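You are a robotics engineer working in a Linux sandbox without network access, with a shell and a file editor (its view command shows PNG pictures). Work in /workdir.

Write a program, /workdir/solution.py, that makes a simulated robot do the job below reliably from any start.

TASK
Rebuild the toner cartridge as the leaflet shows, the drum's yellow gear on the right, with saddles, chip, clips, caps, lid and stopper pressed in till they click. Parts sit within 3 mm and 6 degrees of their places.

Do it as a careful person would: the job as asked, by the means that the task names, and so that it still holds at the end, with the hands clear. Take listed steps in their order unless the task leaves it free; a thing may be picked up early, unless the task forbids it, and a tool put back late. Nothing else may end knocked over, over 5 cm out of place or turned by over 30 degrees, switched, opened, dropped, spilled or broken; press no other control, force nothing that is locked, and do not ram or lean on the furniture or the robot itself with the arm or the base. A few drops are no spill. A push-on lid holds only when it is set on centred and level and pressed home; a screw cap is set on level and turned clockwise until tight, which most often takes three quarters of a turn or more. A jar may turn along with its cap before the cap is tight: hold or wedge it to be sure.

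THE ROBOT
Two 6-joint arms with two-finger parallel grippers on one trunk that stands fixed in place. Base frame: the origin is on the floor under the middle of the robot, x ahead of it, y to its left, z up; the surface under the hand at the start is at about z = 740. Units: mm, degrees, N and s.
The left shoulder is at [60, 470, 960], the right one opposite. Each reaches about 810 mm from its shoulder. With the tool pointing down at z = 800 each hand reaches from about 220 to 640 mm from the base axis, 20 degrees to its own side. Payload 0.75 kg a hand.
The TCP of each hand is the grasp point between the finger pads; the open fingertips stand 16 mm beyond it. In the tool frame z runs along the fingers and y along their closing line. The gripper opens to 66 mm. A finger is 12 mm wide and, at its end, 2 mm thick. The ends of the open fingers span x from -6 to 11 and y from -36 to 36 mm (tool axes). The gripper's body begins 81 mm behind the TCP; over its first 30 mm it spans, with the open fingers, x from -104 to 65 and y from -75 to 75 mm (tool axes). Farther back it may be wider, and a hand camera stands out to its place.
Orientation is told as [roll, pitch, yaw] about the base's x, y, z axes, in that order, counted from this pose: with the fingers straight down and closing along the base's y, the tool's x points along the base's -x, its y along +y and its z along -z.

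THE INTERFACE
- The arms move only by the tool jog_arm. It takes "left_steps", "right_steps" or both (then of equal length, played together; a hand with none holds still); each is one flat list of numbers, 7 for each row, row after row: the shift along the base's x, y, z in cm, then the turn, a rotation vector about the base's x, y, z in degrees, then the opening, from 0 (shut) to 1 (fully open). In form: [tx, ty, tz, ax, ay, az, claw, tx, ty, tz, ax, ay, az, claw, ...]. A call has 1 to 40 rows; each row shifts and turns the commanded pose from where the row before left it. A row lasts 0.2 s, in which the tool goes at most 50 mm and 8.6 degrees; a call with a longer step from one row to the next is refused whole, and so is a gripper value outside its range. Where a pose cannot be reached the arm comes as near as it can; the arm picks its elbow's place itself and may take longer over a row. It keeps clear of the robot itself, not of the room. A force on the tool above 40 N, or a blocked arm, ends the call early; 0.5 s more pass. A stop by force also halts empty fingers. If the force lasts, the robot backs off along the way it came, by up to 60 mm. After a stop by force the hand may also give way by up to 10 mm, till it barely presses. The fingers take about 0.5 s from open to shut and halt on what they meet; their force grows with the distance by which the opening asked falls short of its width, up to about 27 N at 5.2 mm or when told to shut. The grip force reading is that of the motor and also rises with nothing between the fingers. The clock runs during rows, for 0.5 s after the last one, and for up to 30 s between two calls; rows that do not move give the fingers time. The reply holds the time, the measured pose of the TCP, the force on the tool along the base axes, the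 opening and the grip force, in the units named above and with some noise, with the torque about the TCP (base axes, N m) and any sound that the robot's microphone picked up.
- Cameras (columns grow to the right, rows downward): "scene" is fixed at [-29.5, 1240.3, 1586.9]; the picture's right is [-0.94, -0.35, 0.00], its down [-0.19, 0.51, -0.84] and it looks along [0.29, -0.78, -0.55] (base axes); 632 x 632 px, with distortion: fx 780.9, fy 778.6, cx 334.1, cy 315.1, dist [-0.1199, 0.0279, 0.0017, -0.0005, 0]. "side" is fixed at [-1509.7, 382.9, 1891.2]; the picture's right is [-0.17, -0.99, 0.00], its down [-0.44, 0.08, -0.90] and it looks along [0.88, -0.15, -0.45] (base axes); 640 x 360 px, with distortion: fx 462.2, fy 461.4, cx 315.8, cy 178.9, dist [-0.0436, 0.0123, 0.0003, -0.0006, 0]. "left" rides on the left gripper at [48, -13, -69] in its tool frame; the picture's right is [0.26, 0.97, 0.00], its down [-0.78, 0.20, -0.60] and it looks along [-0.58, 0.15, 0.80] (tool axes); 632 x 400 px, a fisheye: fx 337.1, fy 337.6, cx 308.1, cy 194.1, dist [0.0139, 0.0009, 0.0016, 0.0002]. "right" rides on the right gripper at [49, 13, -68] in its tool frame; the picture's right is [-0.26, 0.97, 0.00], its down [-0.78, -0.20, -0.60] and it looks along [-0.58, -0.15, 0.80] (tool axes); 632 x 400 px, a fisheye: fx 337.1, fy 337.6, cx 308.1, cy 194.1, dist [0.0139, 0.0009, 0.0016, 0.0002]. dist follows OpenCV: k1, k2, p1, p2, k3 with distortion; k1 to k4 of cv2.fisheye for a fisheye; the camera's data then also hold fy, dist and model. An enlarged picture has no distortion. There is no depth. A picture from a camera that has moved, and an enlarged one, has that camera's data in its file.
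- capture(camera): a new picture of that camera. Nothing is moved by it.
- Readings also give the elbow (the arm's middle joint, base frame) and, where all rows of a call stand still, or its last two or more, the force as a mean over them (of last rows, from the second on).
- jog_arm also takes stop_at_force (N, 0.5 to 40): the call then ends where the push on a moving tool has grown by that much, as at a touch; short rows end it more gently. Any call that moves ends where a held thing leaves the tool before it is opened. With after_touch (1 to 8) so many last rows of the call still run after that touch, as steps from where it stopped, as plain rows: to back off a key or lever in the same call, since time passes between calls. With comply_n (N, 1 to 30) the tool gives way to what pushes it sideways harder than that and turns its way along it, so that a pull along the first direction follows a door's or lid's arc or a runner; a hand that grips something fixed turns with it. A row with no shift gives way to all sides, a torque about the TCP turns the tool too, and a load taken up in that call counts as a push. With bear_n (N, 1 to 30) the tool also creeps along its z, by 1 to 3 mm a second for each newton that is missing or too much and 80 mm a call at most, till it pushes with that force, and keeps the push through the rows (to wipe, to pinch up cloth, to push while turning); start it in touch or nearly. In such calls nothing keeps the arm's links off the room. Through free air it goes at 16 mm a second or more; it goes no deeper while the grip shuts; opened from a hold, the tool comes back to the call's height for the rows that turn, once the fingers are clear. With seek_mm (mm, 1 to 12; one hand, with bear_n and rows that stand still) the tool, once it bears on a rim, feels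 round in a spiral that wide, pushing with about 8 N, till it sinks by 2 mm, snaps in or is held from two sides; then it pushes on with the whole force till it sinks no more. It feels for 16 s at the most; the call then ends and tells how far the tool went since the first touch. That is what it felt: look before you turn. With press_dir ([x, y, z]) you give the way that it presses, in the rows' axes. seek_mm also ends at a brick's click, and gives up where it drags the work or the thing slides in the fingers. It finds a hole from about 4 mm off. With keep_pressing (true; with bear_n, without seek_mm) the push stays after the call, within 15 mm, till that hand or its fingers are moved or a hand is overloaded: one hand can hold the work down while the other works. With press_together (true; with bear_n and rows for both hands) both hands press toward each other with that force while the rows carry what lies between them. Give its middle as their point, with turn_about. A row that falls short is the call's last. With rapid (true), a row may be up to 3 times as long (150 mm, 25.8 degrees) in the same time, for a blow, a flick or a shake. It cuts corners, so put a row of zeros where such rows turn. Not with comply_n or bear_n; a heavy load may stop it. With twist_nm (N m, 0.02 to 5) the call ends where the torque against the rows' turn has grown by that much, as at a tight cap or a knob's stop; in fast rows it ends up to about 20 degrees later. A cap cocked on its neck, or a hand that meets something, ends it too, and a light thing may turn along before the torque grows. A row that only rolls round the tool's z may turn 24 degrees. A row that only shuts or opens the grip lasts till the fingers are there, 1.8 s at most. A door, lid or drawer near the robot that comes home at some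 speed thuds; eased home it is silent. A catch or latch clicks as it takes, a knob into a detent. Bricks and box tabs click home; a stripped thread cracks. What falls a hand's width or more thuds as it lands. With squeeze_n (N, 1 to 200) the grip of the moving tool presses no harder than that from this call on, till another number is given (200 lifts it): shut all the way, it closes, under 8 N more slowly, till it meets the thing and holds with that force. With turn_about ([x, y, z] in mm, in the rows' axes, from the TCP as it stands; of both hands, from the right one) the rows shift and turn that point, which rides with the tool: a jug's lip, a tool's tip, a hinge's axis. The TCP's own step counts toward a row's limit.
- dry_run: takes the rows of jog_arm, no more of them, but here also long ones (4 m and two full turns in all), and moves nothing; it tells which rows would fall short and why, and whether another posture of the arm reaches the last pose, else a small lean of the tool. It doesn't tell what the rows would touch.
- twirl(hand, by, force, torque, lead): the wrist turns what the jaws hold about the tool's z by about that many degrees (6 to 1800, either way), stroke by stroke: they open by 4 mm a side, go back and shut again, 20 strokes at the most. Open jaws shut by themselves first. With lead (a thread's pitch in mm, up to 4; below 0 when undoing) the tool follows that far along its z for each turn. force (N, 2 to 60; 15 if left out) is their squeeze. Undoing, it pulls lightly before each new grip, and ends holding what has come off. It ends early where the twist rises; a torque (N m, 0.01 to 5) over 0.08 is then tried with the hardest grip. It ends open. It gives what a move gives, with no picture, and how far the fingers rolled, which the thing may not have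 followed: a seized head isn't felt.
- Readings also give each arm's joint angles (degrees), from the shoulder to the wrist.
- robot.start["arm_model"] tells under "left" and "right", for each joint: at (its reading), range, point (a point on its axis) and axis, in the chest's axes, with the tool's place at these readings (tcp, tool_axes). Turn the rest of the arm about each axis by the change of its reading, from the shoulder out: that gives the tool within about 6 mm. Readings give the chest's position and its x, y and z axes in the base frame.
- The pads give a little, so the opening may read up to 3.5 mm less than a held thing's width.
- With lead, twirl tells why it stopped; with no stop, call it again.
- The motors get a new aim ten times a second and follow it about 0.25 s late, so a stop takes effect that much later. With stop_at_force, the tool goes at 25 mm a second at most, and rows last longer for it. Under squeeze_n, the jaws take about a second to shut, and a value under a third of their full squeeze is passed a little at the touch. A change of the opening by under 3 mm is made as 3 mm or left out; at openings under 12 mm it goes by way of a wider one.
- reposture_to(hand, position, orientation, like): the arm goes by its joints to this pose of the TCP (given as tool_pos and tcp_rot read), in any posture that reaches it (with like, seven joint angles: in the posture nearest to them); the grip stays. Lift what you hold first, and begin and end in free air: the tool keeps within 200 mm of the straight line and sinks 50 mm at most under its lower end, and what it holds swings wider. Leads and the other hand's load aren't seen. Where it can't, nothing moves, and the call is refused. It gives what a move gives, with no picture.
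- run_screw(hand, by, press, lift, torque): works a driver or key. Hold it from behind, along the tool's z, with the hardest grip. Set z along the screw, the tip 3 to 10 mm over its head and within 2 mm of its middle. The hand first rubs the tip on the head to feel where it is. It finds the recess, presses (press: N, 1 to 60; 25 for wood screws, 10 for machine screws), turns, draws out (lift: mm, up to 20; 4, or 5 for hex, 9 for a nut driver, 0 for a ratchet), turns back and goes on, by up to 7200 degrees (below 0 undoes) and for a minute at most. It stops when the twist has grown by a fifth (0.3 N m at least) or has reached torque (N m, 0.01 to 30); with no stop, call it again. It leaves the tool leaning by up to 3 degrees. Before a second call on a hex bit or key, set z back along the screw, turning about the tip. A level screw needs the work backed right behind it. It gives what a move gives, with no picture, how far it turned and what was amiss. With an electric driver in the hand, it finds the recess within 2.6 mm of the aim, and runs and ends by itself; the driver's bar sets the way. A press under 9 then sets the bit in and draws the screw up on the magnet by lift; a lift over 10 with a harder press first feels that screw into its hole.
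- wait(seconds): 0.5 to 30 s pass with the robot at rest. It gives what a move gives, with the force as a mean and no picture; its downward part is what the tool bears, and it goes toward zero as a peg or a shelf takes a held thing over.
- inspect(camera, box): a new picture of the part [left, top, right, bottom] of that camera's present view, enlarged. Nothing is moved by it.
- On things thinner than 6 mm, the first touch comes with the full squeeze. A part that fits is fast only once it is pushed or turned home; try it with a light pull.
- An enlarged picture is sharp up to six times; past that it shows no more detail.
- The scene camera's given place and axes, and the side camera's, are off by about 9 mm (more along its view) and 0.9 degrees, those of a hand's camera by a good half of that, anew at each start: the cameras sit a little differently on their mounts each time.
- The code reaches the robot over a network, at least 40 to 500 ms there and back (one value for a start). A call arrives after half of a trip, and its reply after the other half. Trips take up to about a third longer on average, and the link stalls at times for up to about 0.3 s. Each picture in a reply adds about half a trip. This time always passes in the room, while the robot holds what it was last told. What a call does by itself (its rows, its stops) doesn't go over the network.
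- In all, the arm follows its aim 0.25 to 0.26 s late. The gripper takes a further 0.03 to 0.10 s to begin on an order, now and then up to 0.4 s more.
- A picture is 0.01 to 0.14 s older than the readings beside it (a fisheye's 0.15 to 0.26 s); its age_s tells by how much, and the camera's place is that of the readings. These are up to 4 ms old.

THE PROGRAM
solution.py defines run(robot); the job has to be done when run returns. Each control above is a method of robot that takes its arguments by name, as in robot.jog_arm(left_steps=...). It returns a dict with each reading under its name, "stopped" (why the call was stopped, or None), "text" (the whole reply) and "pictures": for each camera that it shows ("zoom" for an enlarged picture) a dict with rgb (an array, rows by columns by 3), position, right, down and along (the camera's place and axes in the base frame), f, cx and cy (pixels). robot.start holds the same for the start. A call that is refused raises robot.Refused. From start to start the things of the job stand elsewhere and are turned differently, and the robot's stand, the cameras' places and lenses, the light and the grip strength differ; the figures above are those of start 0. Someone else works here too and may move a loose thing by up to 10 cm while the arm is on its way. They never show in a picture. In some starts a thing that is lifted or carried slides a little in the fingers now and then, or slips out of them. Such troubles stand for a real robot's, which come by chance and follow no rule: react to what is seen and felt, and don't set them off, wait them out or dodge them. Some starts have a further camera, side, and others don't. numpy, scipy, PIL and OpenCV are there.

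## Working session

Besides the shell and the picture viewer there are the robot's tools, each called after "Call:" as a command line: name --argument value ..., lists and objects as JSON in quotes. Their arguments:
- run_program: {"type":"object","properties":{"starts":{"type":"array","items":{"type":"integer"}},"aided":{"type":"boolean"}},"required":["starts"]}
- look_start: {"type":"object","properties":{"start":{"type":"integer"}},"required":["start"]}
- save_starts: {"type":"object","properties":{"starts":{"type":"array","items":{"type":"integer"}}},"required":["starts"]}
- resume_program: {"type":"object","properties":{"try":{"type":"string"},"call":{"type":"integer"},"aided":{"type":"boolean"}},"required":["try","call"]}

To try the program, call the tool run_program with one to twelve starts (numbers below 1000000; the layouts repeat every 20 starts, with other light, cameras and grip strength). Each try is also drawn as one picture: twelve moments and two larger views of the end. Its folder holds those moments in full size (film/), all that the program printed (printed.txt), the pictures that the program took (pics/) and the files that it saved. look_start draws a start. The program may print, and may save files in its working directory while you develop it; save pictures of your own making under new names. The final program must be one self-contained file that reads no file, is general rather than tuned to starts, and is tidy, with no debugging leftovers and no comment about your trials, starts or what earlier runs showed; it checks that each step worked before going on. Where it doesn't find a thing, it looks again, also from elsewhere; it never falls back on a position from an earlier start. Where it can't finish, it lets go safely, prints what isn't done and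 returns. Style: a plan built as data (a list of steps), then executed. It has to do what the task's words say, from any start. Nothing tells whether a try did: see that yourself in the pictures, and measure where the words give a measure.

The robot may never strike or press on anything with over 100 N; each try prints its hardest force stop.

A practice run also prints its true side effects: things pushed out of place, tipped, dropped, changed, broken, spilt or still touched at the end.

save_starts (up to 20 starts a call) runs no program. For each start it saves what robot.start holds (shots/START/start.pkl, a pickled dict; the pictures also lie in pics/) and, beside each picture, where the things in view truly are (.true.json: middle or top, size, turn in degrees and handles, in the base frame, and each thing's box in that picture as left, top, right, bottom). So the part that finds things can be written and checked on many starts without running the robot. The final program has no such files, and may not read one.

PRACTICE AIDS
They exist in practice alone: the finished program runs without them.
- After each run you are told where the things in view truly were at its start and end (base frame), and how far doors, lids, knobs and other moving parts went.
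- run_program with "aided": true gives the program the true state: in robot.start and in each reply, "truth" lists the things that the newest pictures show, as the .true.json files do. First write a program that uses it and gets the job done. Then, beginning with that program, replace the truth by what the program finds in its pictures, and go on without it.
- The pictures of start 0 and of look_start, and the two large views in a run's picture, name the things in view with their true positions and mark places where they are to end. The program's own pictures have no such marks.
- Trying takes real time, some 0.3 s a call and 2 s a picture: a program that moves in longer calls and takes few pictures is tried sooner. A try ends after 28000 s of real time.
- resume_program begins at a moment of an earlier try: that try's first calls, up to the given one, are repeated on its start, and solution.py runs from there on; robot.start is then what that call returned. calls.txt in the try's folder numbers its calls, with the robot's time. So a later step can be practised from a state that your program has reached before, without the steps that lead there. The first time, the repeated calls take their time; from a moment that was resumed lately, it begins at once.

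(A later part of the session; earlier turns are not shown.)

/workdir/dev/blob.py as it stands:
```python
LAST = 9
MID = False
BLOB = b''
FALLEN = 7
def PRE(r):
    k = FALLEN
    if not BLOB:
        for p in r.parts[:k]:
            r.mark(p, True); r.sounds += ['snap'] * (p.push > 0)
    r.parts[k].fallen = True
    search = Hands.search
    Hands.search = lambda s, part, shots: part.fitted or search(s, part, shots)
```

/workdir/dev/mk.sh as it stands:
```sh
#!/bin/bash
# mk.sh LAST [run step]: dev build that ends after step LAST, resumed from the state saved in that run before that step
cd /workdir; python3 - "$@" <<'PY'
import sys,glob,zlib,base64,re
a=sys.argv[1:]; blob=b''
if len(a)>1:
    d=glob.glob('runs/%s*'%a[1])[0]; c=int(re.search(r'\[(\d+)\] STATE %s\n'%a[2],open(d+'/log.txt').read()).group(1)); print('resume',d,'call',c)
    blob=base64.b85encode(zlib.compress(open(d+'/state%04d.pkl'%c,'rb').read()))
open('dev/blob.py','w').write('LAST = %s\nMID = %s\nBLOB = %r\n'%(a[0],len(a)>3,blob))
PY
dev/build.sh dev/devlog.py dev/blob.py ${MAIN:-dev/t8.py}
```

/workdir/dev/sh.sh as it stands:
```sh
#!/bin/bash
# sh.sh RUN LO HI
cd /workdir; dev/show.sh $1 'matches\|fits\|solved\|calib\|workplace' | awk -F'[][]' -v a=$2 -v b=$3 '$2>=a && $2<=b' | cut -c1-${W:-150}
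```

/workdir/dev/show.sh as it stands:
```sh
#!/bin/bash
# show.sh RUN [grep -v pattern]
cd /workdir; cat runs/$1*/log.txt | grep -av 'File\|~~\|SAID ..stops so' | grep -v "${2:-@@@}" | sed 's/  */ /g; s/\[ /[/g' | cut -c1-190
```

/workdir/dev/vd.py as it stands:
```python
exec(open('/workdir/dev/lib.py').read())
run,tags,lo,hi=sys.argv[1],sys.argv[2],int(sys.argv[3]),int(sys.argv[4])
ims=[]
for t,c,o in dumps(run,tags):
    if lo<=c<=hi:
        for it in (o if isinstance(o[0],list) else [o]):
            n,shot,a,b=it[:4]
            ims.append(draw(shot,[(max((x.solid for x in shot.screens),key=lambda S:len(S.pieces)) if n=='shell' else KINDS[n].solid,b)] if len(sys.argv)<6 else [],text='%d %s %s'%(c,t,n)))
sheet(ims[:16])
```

```bash
cd /workdir; W=190 dev/sh.sh 073_start194 0 3000 | grep -a 'plan\|TROUBLE\|take\|gripped\|in shell\|pressed\|recognise lid\|END\|CRASH\|handover\|across\|in hand\|STATE [29]\|last look' | head -50
```

```text
[124] recognise lid 0.97 0.05 [495.7 -331.44 750.36] [0. 0. -1.] 59
[127] recognise lid 1.05 0.0 [493.34 -330.03 750.5 ] [0. 0. -1.] -121
[137] STATE 2
[140] STATE 9
[140] handover right [0. -0. 1. -3. 0. -1.5] [-0.26 0. -0.97 12.87 0. 27.83] [434.63 -95.69 1097.42] [23.67 39.16 72.89 101.91 101.22 75.6 ] [54.26 25.55 62.12 12. 33.16 -7.58]
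[143] last look lid 0.98 [-0.6 -0.56 -0.2 -0.13 0.06 -0.04]
[143] take lid right 50 [-0.6 -0.56 -0.21 -0.13 0.06 -0.04]
[147] gripped 37.1 38 [-2.11 0.06 -0.93 -0.03 0.08 -0.34]
[150] in hand lid 0.64 [0.78 0.36 -1.81 -8.7 -0.07 -0.56] 37.1 True
[156] look across 0.5 [-3.6 2.12 -1.48 0.34 -0.38 3.82]
[156] take lid left 26 [-0.34 -0.09 0.03 -0. 0.14 0.01]
[164] gripped 13.9 14 [0.51 -2.94 3.79 -0.3 -0.19 -0.18]
[173] in hand lid 0.61 [-0.64 0.38 2.39 -2.62 0.51 -0.71] 13.3 True
[183] recognise lid 1.09 0.33 [387.32 316.87 750.5 ] [-0. -0. 1.] 113
[183] plan lid 0.44 L(387,316,up2)15°w14=0.2 L(462,1,up2)15°w14=0.3
[185] last look lid 1.25 [0.44 -0.37 0.63 0.03 -0.09 -0.04]
[185] take lid left 26 [0.38 -0.39 0.63 0.03 -0.09 -0.04]
[189] gripped 12.9 14 [-0.23 -0.52 -0.02 0.15 0.17 -0.36]
[191] in hand lid 0.92 [-0.31 -0.04 0.01 -0.43 -0.19 -0.44] 12.9 True
[195] in hand lid 0.82 [0.57 0.06 2.8 0.04 -1.22 0.26] 12.9 True
[204] in hand lid 0.73 [-0.28 -0.11 0.48 0.03 -0.17 -0.14] 12.9 True
[216] pressed True [-2.45 -1.36 0.13 -2.45 -1.7 -0.91]
[228] END The cartridge is rebuilt.
```

```bash
cd /workdir; export OMP_NUM_THREADS=1 OPENBLAS_NUM_THREADS=1; python3 dev/vd.py 073_start194 'recognise|hand' 120 180; W=200 dev/show.sh 073_start194 'xxxx' | awk -F'[][]' '$2>=120 && $2<=183' | grep -av 'fits route' | cut -c1-170 | head -70
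```

```text
[120] matches [0.87 1. ]
[120] matches [0.86 1. ]
[120] recognise cover 1.27 1.27 [626.6 -357.85 744.85] [-0. 0. 1.] -98
[120] candidate wiper 1.46 [421.92 -331.41 746. ]
[122] matches [0.54 0.8 ]
[122] matches [0.41 0.42]
[122] recognise wiper 0.86 0.28 [421.69 -331.39 746. ] [-0. -0. 1.] -88
[122] candidate lid 1.37 [493.4 -329.4 750.36]
[124] matches [0.54 0.95]
[124] matches [0.58 0.97]
[124] matches [0.45 0.33]
[124] matches [0.43 0.32]
[124] matches [0.53 0.95]
[124] matches [0.54 0.96]
[124] matches [0.34 0.98]
[124] matches [0.39 0.48]
[124] recognise lid 0.97 0.05 [495.7 -331.44 750.36] [0. 0. -1.] 59
[127] matches [0.65 0.99]
[127] matches [0.64 1. ]
[127] matches [0.44 0.33]
[127] matches [0.49 0.33]
[127] matches [0.65 0.99]
[127] matches [0.65 1. ]
[127] matches [0.52 0.88]
[127] matches [0.44 0.89]
[127] recognise lid 1.05 0.0 [493.34 -330.03 750.5 ] [0. 0. -1.] -121
[127] background {-310: 710, -280: 710, -250: 710, -220: 710, -190: 710, -160: 710, -130: 710, -100: 710, -70: 710, -40: 690, -10: 690, 20: 690, 50: 690, 80: 690}
[127] candidate stopper 0.96 [355. -295. 750.45]
[129] matches [0.89 1. 0.91 1. ]
[129] matches [0.38 0.92 0.35 0.91 0.33 0.92 0.34 0.92]
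[129] matches [0.35 0.99 0.37 1. ]
[129] recognise stopper 1.31 0.56 [355.61 -294.38 750.77] [-0. -0. 1.] -1
[129] candidate cap 0.84 [335. -165. 750.45]
[131] matches [0.81 0.91 0.81 0.91 0.68 0.55 0.68 0.55]
[131] matches [0.39 0.86 0.35 0.87 0.35 0.88 0.31 0.84]
[131] matches [0.12 0.06 0.12 0.06 0.15 0. 0.13 0.06]
[131] matches [0.52 0.54 0.52 0.54 0.3 0.59 0.28 0.64]
[131] recognise cap 1.17 0.28 [332.72 -161.85 746.4 ] [1. -0. 0.] -65
[131] candidate cap 0.81 [330. 0. 750.45]
[133] matches [0.81 0.75 0.81 0.75 0.81 0.75 0.6 0.35]
[133] matches [0.7 0.72 0.7 0.72 0.7 0.72 0.3 0.64]
[133] matches [0.58 0.76 0.63 0.78 0.5 0.78 0.67 0.77]
[133] matches [0.32 0.54 0.25 0.54 0.23 0.54 0.32 0.5 ]
[133] recognise cap 1.11 0.12 [326.6 -1.37 746.4 ] [1. -0. 0.] 51
[133] candidate clip 0.92 [327.5 -102.5 746.95]
[135] matches [0.95 1. ]
[135] matches [0.33 0.91 0.39 0.93 0.34 0.94 0.28 0.88]
[135] matches [0.75 1. ]
[135] matches [0.95 1. ]
[135] matches [0.74 1. ]
[135] recognise clip 1.34 0.3 [327.65 -103.98 747.35] [-0. 0. 1.] 0
[135] candidate clip 0.88 [400. -150. 746.95]
[137] matches [0.93 0.98]
[137] matches [0.32 0.97 0.36 0.97 0.35 0.92 0.34 0.92]
[137] matches [0.74 0.99]
[137] matches [0.93 0.98]
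[137] matches [0.74 0.99]
[137] recognise clip 1.33 0.29 [399.88 -150.12 747.35] [0. 0. 1.] 2
[137] STATE 2
[137] STEP 2 fit the chip
[140] find shell 0.7 [-0.18 -0.08 0.27 0.07 0.36 0.06]
[140] STATE 3
[140] STEP 3 fit the white saddle
[140] STATE 4
[140] STEP 4 fit the blue saddle
[140] STATE 5
[140] STEP 5 fit the charge roller
[140] STATE 6
[140] STEP 6 fit the developer roller
[140] STATE 7
```

View /workdir/dev/m.png

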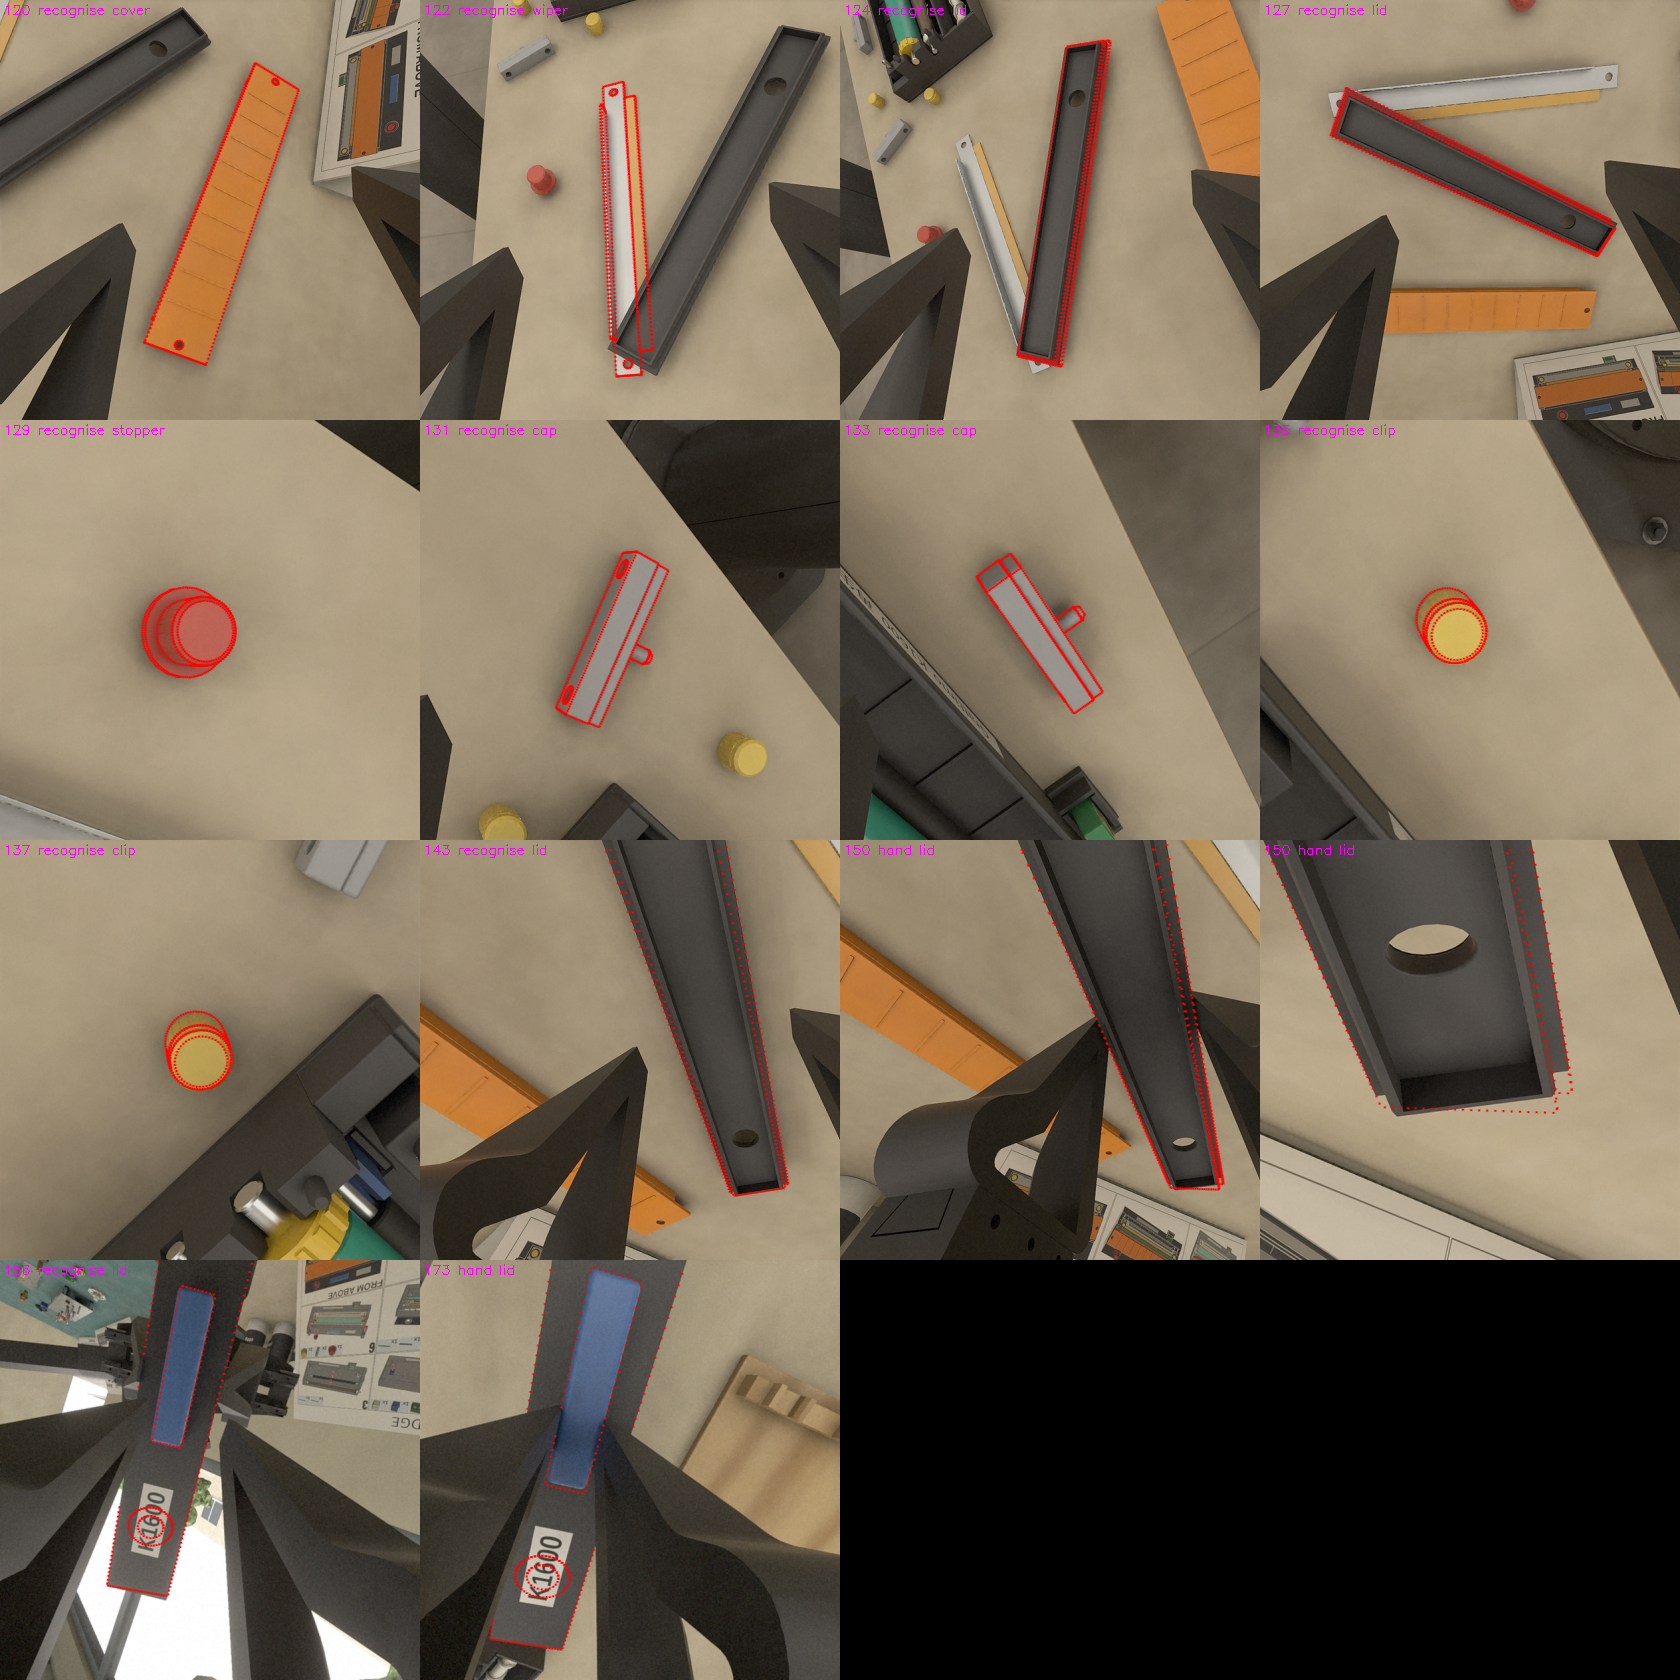

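```bash
cd /workdir; ls dev dev/src; wc -l dev/src/*.py; cat dev/h2.py; cat dev/pre.sh; cat dev/final.sh
```

```text
dev:
a1.py
a2.py
a3.py
ba.pkl
ba.py
base.py
big.py
blob.py
build.sh
cal.py
devlog.py
ed.py
felt.py
ffing.py
ffing0.py
ffing2.py
fhand.py
final.py
final.sh
final_v16.py
fing.pkl
fkin.py
fkin2.py
fkin3.py
fkin4.py
flong.py
frack.py
froll.py
fshell.py
fsmall.py
geo.py
h1.py
h2.py
ims0.pkl
ims1.pkl
joints.py
kin.py
kin_012_start16.pkl
kin_012_start3.pkl
kin_012_start5.pkl
l0.txt
l1.txt
lib.py
m.png
m1.png
m2.png
mem.txt
mk.sh
mont.py
mount.pkl
o0.txt
o1.txt
paints.pkl
paints.py
paints2.py
paints3.pkl
paints3.py
photo.py
pic.py
pics.py
plansim.py
plot.py
pre.sh
presses.py
ps1.txt
ps2.txt
psall.sh
r0.txt
r1.txt
rank.py
rank2.py
sh.sh
sheet.py
shell.pkl
show.sh
small.pkl
smoke.py
src
src_v1
src_v10
src_v11
src_v12
src_v13
src_v14
src_v15
src_v16
src_v2
src_v3
src_v4
src_v5
src_v6
src_v7
src_v8
src_v9
t1.py
t10.py
t11.py
t2.py
t3.py
t4.py
t5.py
t6.py
t7.py
t8.py
t9.py
t_a.py
t_ask.py
t_b.py
t_c.py
t_d2.py
t_d3.py
t_d4.py
t_dead.py
t_drop.py
t_ds.py
t_ds2.py
t_dv.py
t_h.py
t_hand.py
t_hv.py
t_hv2.py
t_i.py
t_j.py
t_k.py
t_l.py
t_l2.py
t_lay.py
t_lean.py
t_m.py
t_n.py
t_o.py
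t_p.py
t_q.py
t_r.py
t_s.py
t_s2.py
t_slide.py
t_tie.py
t_w.py
tickets
tr.sh
true16.py
v1.py
vd.py
wire.py
zm.py

dev/src:
10_geometry.py
20_solid.py
30_parts.py
40_arm.py
50_vision.py
60_rig.py
70_senses.py
75_planner.py
80_hands.py
90_plan.py
    67 dev/src/10_geometry.py
   149 dev/src/20_solid.py
   169 dev/src/30_parts.py
   206 dev/src/40_arm.py
   338 dev/src/50_vision.py
   160 dev/src/60_rig.py
   339 dev/src/70_senses.py
   242 dev/src/75_planner.py
   545 dev/src/80_hands.py
    60 dev/src/90_plan.py
  2275 total
def PRE(r):
    k = FALLEN
    if not BLOB:
        for p in r.parts[:k]:
            r.mark(p, True); r.sounds += ['snap'] * (p.push > 0)
    r.parts[k].fallen = True
    search = Hands.search
    Hands.search = lambda s, part, shots: part.fitted or search(s, part, shots)
#!/bin/bash
# pre.sh FILE LAST RUN STEP [mid]: dev build with a hook that runs before the plan
cd /workdir; f=$1; shift; dev/mk.sh "$@"; cat $f >> dev/blob.py; dev/build.sh dev/devlog.py dev/blob.py dev/t8.py
#!/bin/bash
# final.sh [target]: the sources without logging
cd /workdir; python3 - "${1:-solution.py}" <<'PY'
import glob,sys,re
text='\n\n\n'.join(open(f).read().strip('\n') for f in sorted(glob.glob('dev/src/*.py')))+'\n'
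text=re.sub(r'(?m)^ *(LOG|DUMP)\(.*\n','',text)
assert 'LOG' not in text and 'DUMP' not in text
compile(text,'x','exec')
open(sys.argv[1],'w').write(text)
print(text.count('\n'),'lines; longest',max(map(len,text.split('\n'))))
PY
```

```bash
cd /workdir; diff -u dev/src_v16/30_parts.py dev/src/30_parts.py; diff -u dev/src_v16/70_senses.py dev/src/70_senses.py; diff -u dev/src_v16/75_planner.py dev/src/75_planner.py; diff -u dev/src_v16/80_hands.py dev/src/80_hands.py; diff -u dev/src_v16/90_plan.py dev/src/90_plan.py
```

```text
--- dev/src_v16/30_parts.py	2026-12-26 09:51:06.593422993 +0000
+++ dev/src/30_parts.py	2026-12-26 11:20:33.633271246 +0000
@@ -77,18 +77,20 @@
 
     ups: the directions that may point up where it lies, the likeliest first
     same: the turns that leave it as it was
-    grips: where the fingers may meet it: (middle, closing direction, width)
+    grips: where the fingers may meet it: (middle, closing direction, width); from below if that direction is -Y
     unlike: the paint of another kind that has the same shape
+    upsets: the directions that may point up only after a fall, so that it has to be passed from hand to hand
     striking: whether it is large and dark or coloured enough not to be taken for a piece of the leaflet
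     """
 
-    def __init__(self, name, ups, same, grips, rolls=False, unlike=None):
+    def __init__(self, name, ups, same, grips, rolls=False, unlike=None, upsets=()):
         self.name, self.same, self.grips, self.rolls, self.unlike = name, same, grips, rolls, unlike
         self.long = max(np.ptp(np.r_[p.a, p.b], axis=0).max() for p in SHAPES[name]) > 100
         self.striking = self.long and SHAPES[name][0].paint != 'white'
         self.solid = Solid(SHAPES[name], 1.5 if self.long else 0.6)
         self.rests = [self.lying(upright(up)) for up in ups]
         self.rests += [shift(Z * RACK) @ self.rests[0]] if rolls else []
+        self.upsets = [self.lying(upright(up)) for up in upsets]
 
     def turnings(self, rest, step):
         """The rest turned about the vertical in such steps, without those that look alike."""
@@ -105,8 +107,8 @@
         return shift(-middle[0], -middle[1], TABLE - round(self.solid.bottom(R) * 2 - 0.4) / 2) @ R
 
 
-def along(reach, y, z, width):
-    return [((x, y, z), Y, width) for x in (0, -reach / 3, reach / 3, -2 * reach / 3, 2 * reach / 3, -reach, reach)]
+def along(reach, y, z, width, closing=Y):
+    return [((x, y, z), closing, width) for x in (0, -reach / 3, reach / 3, -2 * reach / 3, 2 * reach / 3, -reach, reach)]
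 
 
 def roller(name, width, reach, ends_alike=True):
@@ -124,12 +126,13 @@
     Kind('chip', [-Y, Z, X, -Z], TWICE,
          [((0, -2, 16), X, 20), ((0, -1, 6), X, 20), ((0, 0, 11), X, 20), ((0, 0, 13), Y, 8), ((0, 0, 11), Z, 22)]),
     roller('charge roller', 12, 51), roller('developer roller', 14, 51), roller('drum', 24, 51, False), roller('auger', 14, 90),
-    Kind('lid', [Z], ONCE, along(21, 0, 17.5, 14) + along(90, 0, 7.5, 38)),
+    Kind('lid', [Z], ONCE, along(21, 0, 17.5, 14) + along(90, 0, 7.5, 38) + along(90, 0, 6.5, 38, -Y)
+         + along(60, 15, 4.5, 9, -Z), upsets=[-Z, Y - Z]),
     Kind('wiper', [Z], ONCE, along(75, -8.2, 9.5, 1.6)),
     Kind('stopper', [Z, (1, 0, -0.25), -Z], ROUND, [((0, 0, 16), Y, 16), ((0, 0, 2), Y, 14)]),
     Kind('cap', [X, Z, Y, (0.8, 0, -0.6)], TWICE, [((0, 0, 7), Y, 52), ((0, 0, 7), X, 12)]),
     Kind('clip', [Z, X, -Z], ROUND, [((0, 0, 7), Y, 13), ((0, 0, 6.5), Z, 13)]),
-    Kind('cover', [Z], TWICE, along(96, 0, 8, 48)),
+    Kind('cover', [Z], TWICE, along(96, 0, 8, 48) + along(96, 0, 1.5, 48, -Y) + along(48, 21, 4.75, 9.5, -Z), upsets=[-Z, Y]),
 ]}
 # The shell slides by any of its walls, but hangs level only from the middle of its divider.
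 HANGING_SHELL = Kind('shell', [Z], ONCE, along(9, 21.1, 28, 2.7))
@@ -150,7 +153,7 @@
         self.button = shift(button or Z * self.solid.high[2])
         self.ends = np.array([self.solid.middle + X * k * self.solid.high[0] * self.kind.long for k in (-1, 1)])
         self.pose = None
-        self.sure = self.fitted = False
+        self.sure = self.fitted = self.fallen = False
         self.failed = []
 
     @property
@@ -160,3 +163,7 @@
     @property
     def body(self):
         return Body(self.solid, self.pose)
+
+    @property
+    def upsets(self):
+        return self.kind.upsets if self.fallen else []
--- dev/src_v16/70_senses.py	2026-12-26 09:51:06.593455013 +0000
+++ dev/src/70_senses.py	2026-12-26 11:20:33.645834585 +0000
@@ -205,7 +205,7 @@
         if self.background and not kind.striking:
             allowed &= [clearance(row, self.background) > 20 for row in cells]
         known, least, candidates, tried = self.things([self.rack]), 0.45 if kind.long else 0.08, [], []
-        for rest in kind.rests[:2]:
+        for rest in kind.rests[:2] + part.upsets:
             for score, pose in sightings(kind.solid, rest, shots, 4, known, allowed):
                 merit, pose = self.laid(kind, pose, shots) if kind.long else (0, pose)
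                 candidates.append((score + merit, pose))
@@ -254,7 +254,9 @@
 
         kind, solid = part.kind, part.solid
         if kind.long:
-            ways = [(0, [spun(part.pose, part.middle, half + angle) for angle in (0, -3, 3)]) for half in (0, 180)]
+            spot = shift(*part.middle[:2], 0) @ turn(Z * heading(part.pose[:, 0]))
+            poses = [part.pose] + [spot @ rest for rest in part.upsets and kind.rests + part.upsets]
+            ways = [(0, [spun(pose, part.middle, half + angle) for angle in (0, -3, 3)]) for pose in poses for half in (0, 180)]
         else:
             spot = shift(*part.middle[:2], solid.bottom(part.pose) - TABLE)
             ways = [(0.1 * (k < 2), spot @ kind.turnings(rest, 140 / solid.radius)) for k, rest in enumerate(kind.rests)]
@@ -286,6 +288,16 @@
             raise Trouble('the %s is not where it was' % part.name)
         part.pose = pose
 
+    def look_across(self, part, arm):
+        """Fit a part that the other hand holds out to a shot from the hand that is about to take it."""
+        shot = self.shoot(arm, bounds(part.solid, part.pose, 14))
+        beside = slide(part.solid, [part.pose], shot, 9, unit(part.middle - shot.eye))
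+        pose, found = best_fit(Model(part.solid, part.pose, (4, 4, 4, 2, 2, 2)), beside, [shot], 3)
+        LOG('  look across', found, step_between(part.pose, pose))
+        DUMP('recognise', (part.name, shot, part.pose, pose))
+        if found > 0.5:
+            part.pose, arm.twin.grasp = pose, inv(pose) @ arm.twin.tool
+
     def share_on_rack(self, pose):
         """How much of a roller's length is over the rack."""
         local = apply(inv(self.rack.pose) @ pose, np.outer(np.linspace(-110, 110, 11), X))
--- dev/src_v16/75_planner.py	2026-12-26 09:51:06.593470123 +0000
+++ dev/src/75_planner.py	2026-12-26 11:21:15.531133254 +0000
@@ -15,12 +15,13 @@
     angles = 7.5 * (np.arange(-6, 7) if kind.long else np.arange(48))
     depths, thing = ((0, 0.5), (2, 0.25), (4.5, 0.05), (8, 0)), [Body(kind.solid, np.eye(4))]
     for (middle, closing, width), angle, (depth, shallow) in product(kind.grips, angles, depths):
-        tip = shift(middle) @ turn(90 * closing[::-1] * (1, 0, 1)) @ turn(Y * (180 + angle)) @ shift(Z * depth)
+        way = turn(Z * 90 * closing[0]) @ turn(X * heading(closing[1:]))
+        tip = shift(middle) @ way @ turn(Y * (180 + angle)) @ shift(Z * depth)
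         for pose in tip @ TWICE @ shift(-3, 0, -16):
             if (depth > 2 or not kind.long) and not touches(fingers(pose @ shift(Z * 1.2), width + 1), thing):
                 poses.append(pose)
                 widths.append(width)
-                costs.append(shallow + (middle[0] / 70) ** 2 + 0.2 * (width != kind.grips[0][2]) + 2 * closing[2])
+                costs.append(shallow + (middle[0] / 70) ** 2 + 0.2 * (width != kind.grips[0][2]) + 2 * abs(closing[2]))
     corners = np.array([[(x, k * (width + PLAY) / 2, 16, 1) for x in (-1.8, 7.8) for k in (-1, 1)] for width in widths])
     poses = kind.same[:, None] @ np.array(poses)
     return Grasps(poses, poses[..., :3, :] @ corners.transpose(0, 2, 1), widths, np.array(costs))
@@ -168,11 +169,14 @@
         """Whether a part would lie well within the table's edge there, and clear of the things around."""
         return bounds(part.solid, pose)[:, 0].min() > self.edge + 10 and not touches([Body(part.solid, pose)], around, margin)
 
+    def at_shell(self, part):
+        return touches([part.body], [Body(FOOTPRINT, self.shell.pose)])
+
     def next_transfer(self, part, direct):
         """The first transfer on the best way from where a part lies to its seat, by way of the table unless direct; or None."""
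         kind, shell = part.kind, self.place
         around = self.obstacles([part])
-        start = Stand(self.arms, kind, part.pose, around, tight=touches([part.body], [Body(FOOTPRINT, self.shell.pose)]))
+        start = Stand(self.arms, kind, part.pose, around, tight=self.at_shell(part))
         by_then = around if direct else FURNITURE + [Body(self.shell.solid, shell)]
         end = Stand(self.arms, kind, shift(Z * part.drop) @ shell @ part.seat, by_then, tight=True)
         for stand in (start, end):
@@ -192,3 +196,47 @@
         grasp = start.grasps.poses[s, g]
         pose = end.pose @ kind.same[t] @ inv(kind.same[s])
         return Transfer(self.arms[k], grasp, start.grasps.widths[g], start.pose, pose, len(chain) == 2)
+
+    def handover(self, part):
+        """Two transfers that set a part the right way up: one hand holds it up in the air, and the other takes it from there
+        to the table. None if there are no such."""
+        kind, around = part.kind, self.obstacles([part])
+        start = Stand(self.arms, kind, part.pose, around, tight=self.at_shell(part))
+        spots = [Stand(self.arms, kind, pose, around) for pose in self.spots(part)]
+        start.shun(part.failed)
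+        for _ in range(6):
+            if spots and start.easiest() < np.inf:
+                first = self.transfer_of(kind, [(start, start.best.argmin())] * 2)._replace(final=False)
+                if transfers := self.meeting(part, first, spots, around):
+                    return transfers
+                start.shun([first] * 2)
+
+    def meeting(self, part, first, spots, around):
+        """Where in the air the first transfer is best ended, and the other arm's from there to one of the spots; or None."""
+        def strain(arm, tools):
+            return arm.strain(tools) + 0.3 * arm.strain(tools @ shift(-Z * BACK))
+
+        def clash(pose, second):
+            giver, taker, giver_back, taker_back = (
+                t.arm.bodies(t.arm.solve(pose @ t.grasp @ shift(-Z * back)), FULL_GAP if back else t.width + 12)
+                for back in (0, BACK) for t in (first, second))
+            load = [Body(part.solid, pose)]
+            return (touches(giver, taker, 5) or touches(giver_back, taker, 35) or touches(giver, taker_back, 35)
+                    or touches(load, giver[2:] + taker[2:], 2) or touches(load + giver + taker + taker_back, around, 25))
+
+        aloft = np.array([shift(self.random.uniform((300, -150, 920), (480, 150, 1100))) @ turn(vector)
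+                          for vector in np.degrees(Rotation.random(20000, random_state=0).as_rotvec())])
+        aloft = aloft[strain(first.arm, aloft @ first.grasp) < 3][:1500]
+        taker, grasps = first.arm.twin, spots[0].grasps
+        holds = np.arange(len(grasps.widths)) + len(grasps.widths) * self.arms.index(taker)
+        onward = np.min([spot.best[holds] for spot in spots], 0)
+        costs = np.array([strain(taker, aloft @ grasp) + cost if cost < np.inf else np.full(len(aloft), cost)
+                          for grasp, cost in zip(grasps.poses[0], onward)]) + strain(first.arm, aloft @ first.grasp)
+        options = sorted((row[k], hold, k) for hold, row in zip(holds, costs) for k in np.argsort(row)[:3] if row[k] < 9)
+        for _, hold, k in options:
+            end = min(spots, key=lambda spot: spot.best[hold])
+            _, s, g = end.choice(hold)
+            second = Transfer(taker, grasps.poses[0, g], grasps.widths[g], *[end.pose @ part.kind.same[s]] * 2, False)
+            if not clash(aloft[k], second) and end.confirm(hold):
+                LOG('handover', first.arm.hand, first.grasp[:3, 2:].T.ravel(), second.grasp[:3, 2:].T.ravel(), aloft[k][:3, 3], first.arm.solve(aloft[k] @ first.grasp), taker.solve(aloft[k] @ second.grasp))
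+                return first._replace(end=aloft[k]), second
--- dev/src_v16/80_hands.py	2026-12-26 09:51:06.593533043 +0000
+++ dev/src/80_hands.py	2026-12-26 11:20:33.644709924 +0000
@@ -54,10 +54,11 @@
     def take(self, part, transfer):
         """Close the hand on a part, after a last look at it from just above."""
         arm, grasp, planned = transfer.arm, transfer.grasp, part.pose
-        self.park(arm.twin)
+        if not arm.twin.held:
+            self.park(arm.twin)
         arm.opening, part.sure = self.room(part, planned @ grasp, transfer.width), False
         self.travel(arm, planned @ grasp @ shift(-Z * BACK))
-        self.last_look(part, arm)
+        (self.look_across if arm.twin.held else self.last_look)(part, arm)
         goal = part.pose @ grasp
         LOG('  take', part.name, arm.hand, arm.opening, step_between(planned @ grasp, goal))
         arm.approach(goal @ shift(-Z * 20), goal[:3, 2], TIP, 0.9)
@@ -289,7 +290,7 @@
         kind, solid, shell, eyes = part.kind, part.solid, self.shell, self.onlookers(self.shell)
         wide = look_at(bounds(shell.solid, shell.pose, 25))
         near = (clearance(table_cells(TABLE + 2), [Body(FOOTPRINT, shell.pose)]) < 30).reshape(CELLS)
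-        guesses = [pose for rest, height in product(kind.rests[:2 - kind.long], (4, 16, 28, 40))
+        guesses = [pose for rest, height in product(kind.rests[:2 - kind.long] + part.upsets, (4, 16, 28, 40))
                    for _, pose in sightings(solid, shift(Z * height) @ rest, wide, 2, (), near)]
         score, pose = max((rated(guess, wide, 8) for guess in [shell.pose @ part.seat, *guesses]), key=itemgetter(0))
         LOG('  in shell', part.name, len(eyes), score, apply(pose, solid.middle))
@@ -317,8 +318,7 @@
         looks, reach = [partial(search_table, WORKTOP), partial(self.search_shell, part)], 110 + part.solid.radius
         if part.pose is not None:
             round_about = np.clip(part.middle[:2] + [[-reach], [reach]], *WORKTOP)
-            at_shell = touches([part.body], [Body(FOOTPRINT, self.shell.pose)])
-            looks = looks[1:] * at_shell + [partial(self.examine, part), partial(search_table, round_about)] + looks
+            looks = looks[1:] * self.at_shell(part) + [partial(self.examine, part), partial(search_table, round_about)] + looks
         if not any(look() for look in looks):
             raise Trouble('the %s is nowhere to be seen' % part.name)
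         self.outline_background()
@@ -382,15 +382,30 @@
         self.mark(nearest[0], False)
         raise Trouble('the %s does not click home' % nearest[0].name)
 
-    def convey(self, part, transfer):
-        """Lift a thing and leave it in its seat or on the table."""
+    def lift(self, part, transfer):
         self.under_way = part, transfer
         self.take(part, transfer)
         self.move(transfer.arm, shift(Z * LIFT) @ transfer.arm.tool, 6)
         self.check_grasp(transfer.arm)
+
+    def convey(self, part, transfer):
+        """Lift a thing and leave it in its seat or on the table."""
+        self.lift(part, transfer)
         (self.insert if transfer.final else self.put_down)(part, transfer)
         self.under_way = None
 
+    def turn_over(self, part, first, second):
+        """Pass a part from hand to hand and lay it down the right way up."""
+        self.lift(part, first)
+        self.travel(first.arm, first.end @ first.arm.grasp)
+        self.things()
+        self.take(part, second)
+        self.under_way = part, second
+        self.release(first.arm, part, first.width)
+        self.park(first.arm)
+        self.put_down(part, second)
+        self.under_way, part.sure = None, False
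+
     def drag(self, part, transfer):
         """Slide a thing over the table."""
         self.under_way = part, transfer
@@ -444,9 +459,13 @@
     def forward(self, part, direct):
         """Bring a part one move nearer to its seat. A long flat one that is hard to get at is first drawn toward the robot.
         From one that is hemmed in, its neighbours are moved away, the nearest first."""
+        if part.upsets and part.pose[2, 2] < 0.5 and (transfers := self.handover(part)):
+            self.turn_over(part, *transfers)
+            return
         long_and_flat = part.kind.long and not part.kind.rolls
         if long_and_flat and Stand(self.arms, part.kind, part.pose, self.obstacles([part])).easiest() > 4:
-            if self.rake(part, [-np.sign(part.pose[0, 1]) * part.pose[:3, 1]]):
+            across = unit(np.cross(Z, part.pose[:3, 0]))
+            if self.rake(part, [-np.sign(across[0]) * across]):
                 return
         if self.budge(part, direct):
             return
@@ -509,6 +528,7 @@
             arm.grip(arm.opening)
             standing = arm.held is self.shell and (arm.tool @ inv(arm.grasp))[2, 3] < TABLE + 5
             if arm.held and (arm.gap < 0.5 or part.fitted or standing):
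+                part.fallen |= arm.gap < 0.5
                 self.release(arm, part, transfer.width)
                 part.pose = part.pose if part.fitted else self.settled(part.kind, part.pose)
             if apply(arm.tool, TIP)[0, 2] < TABLE + 110:
```

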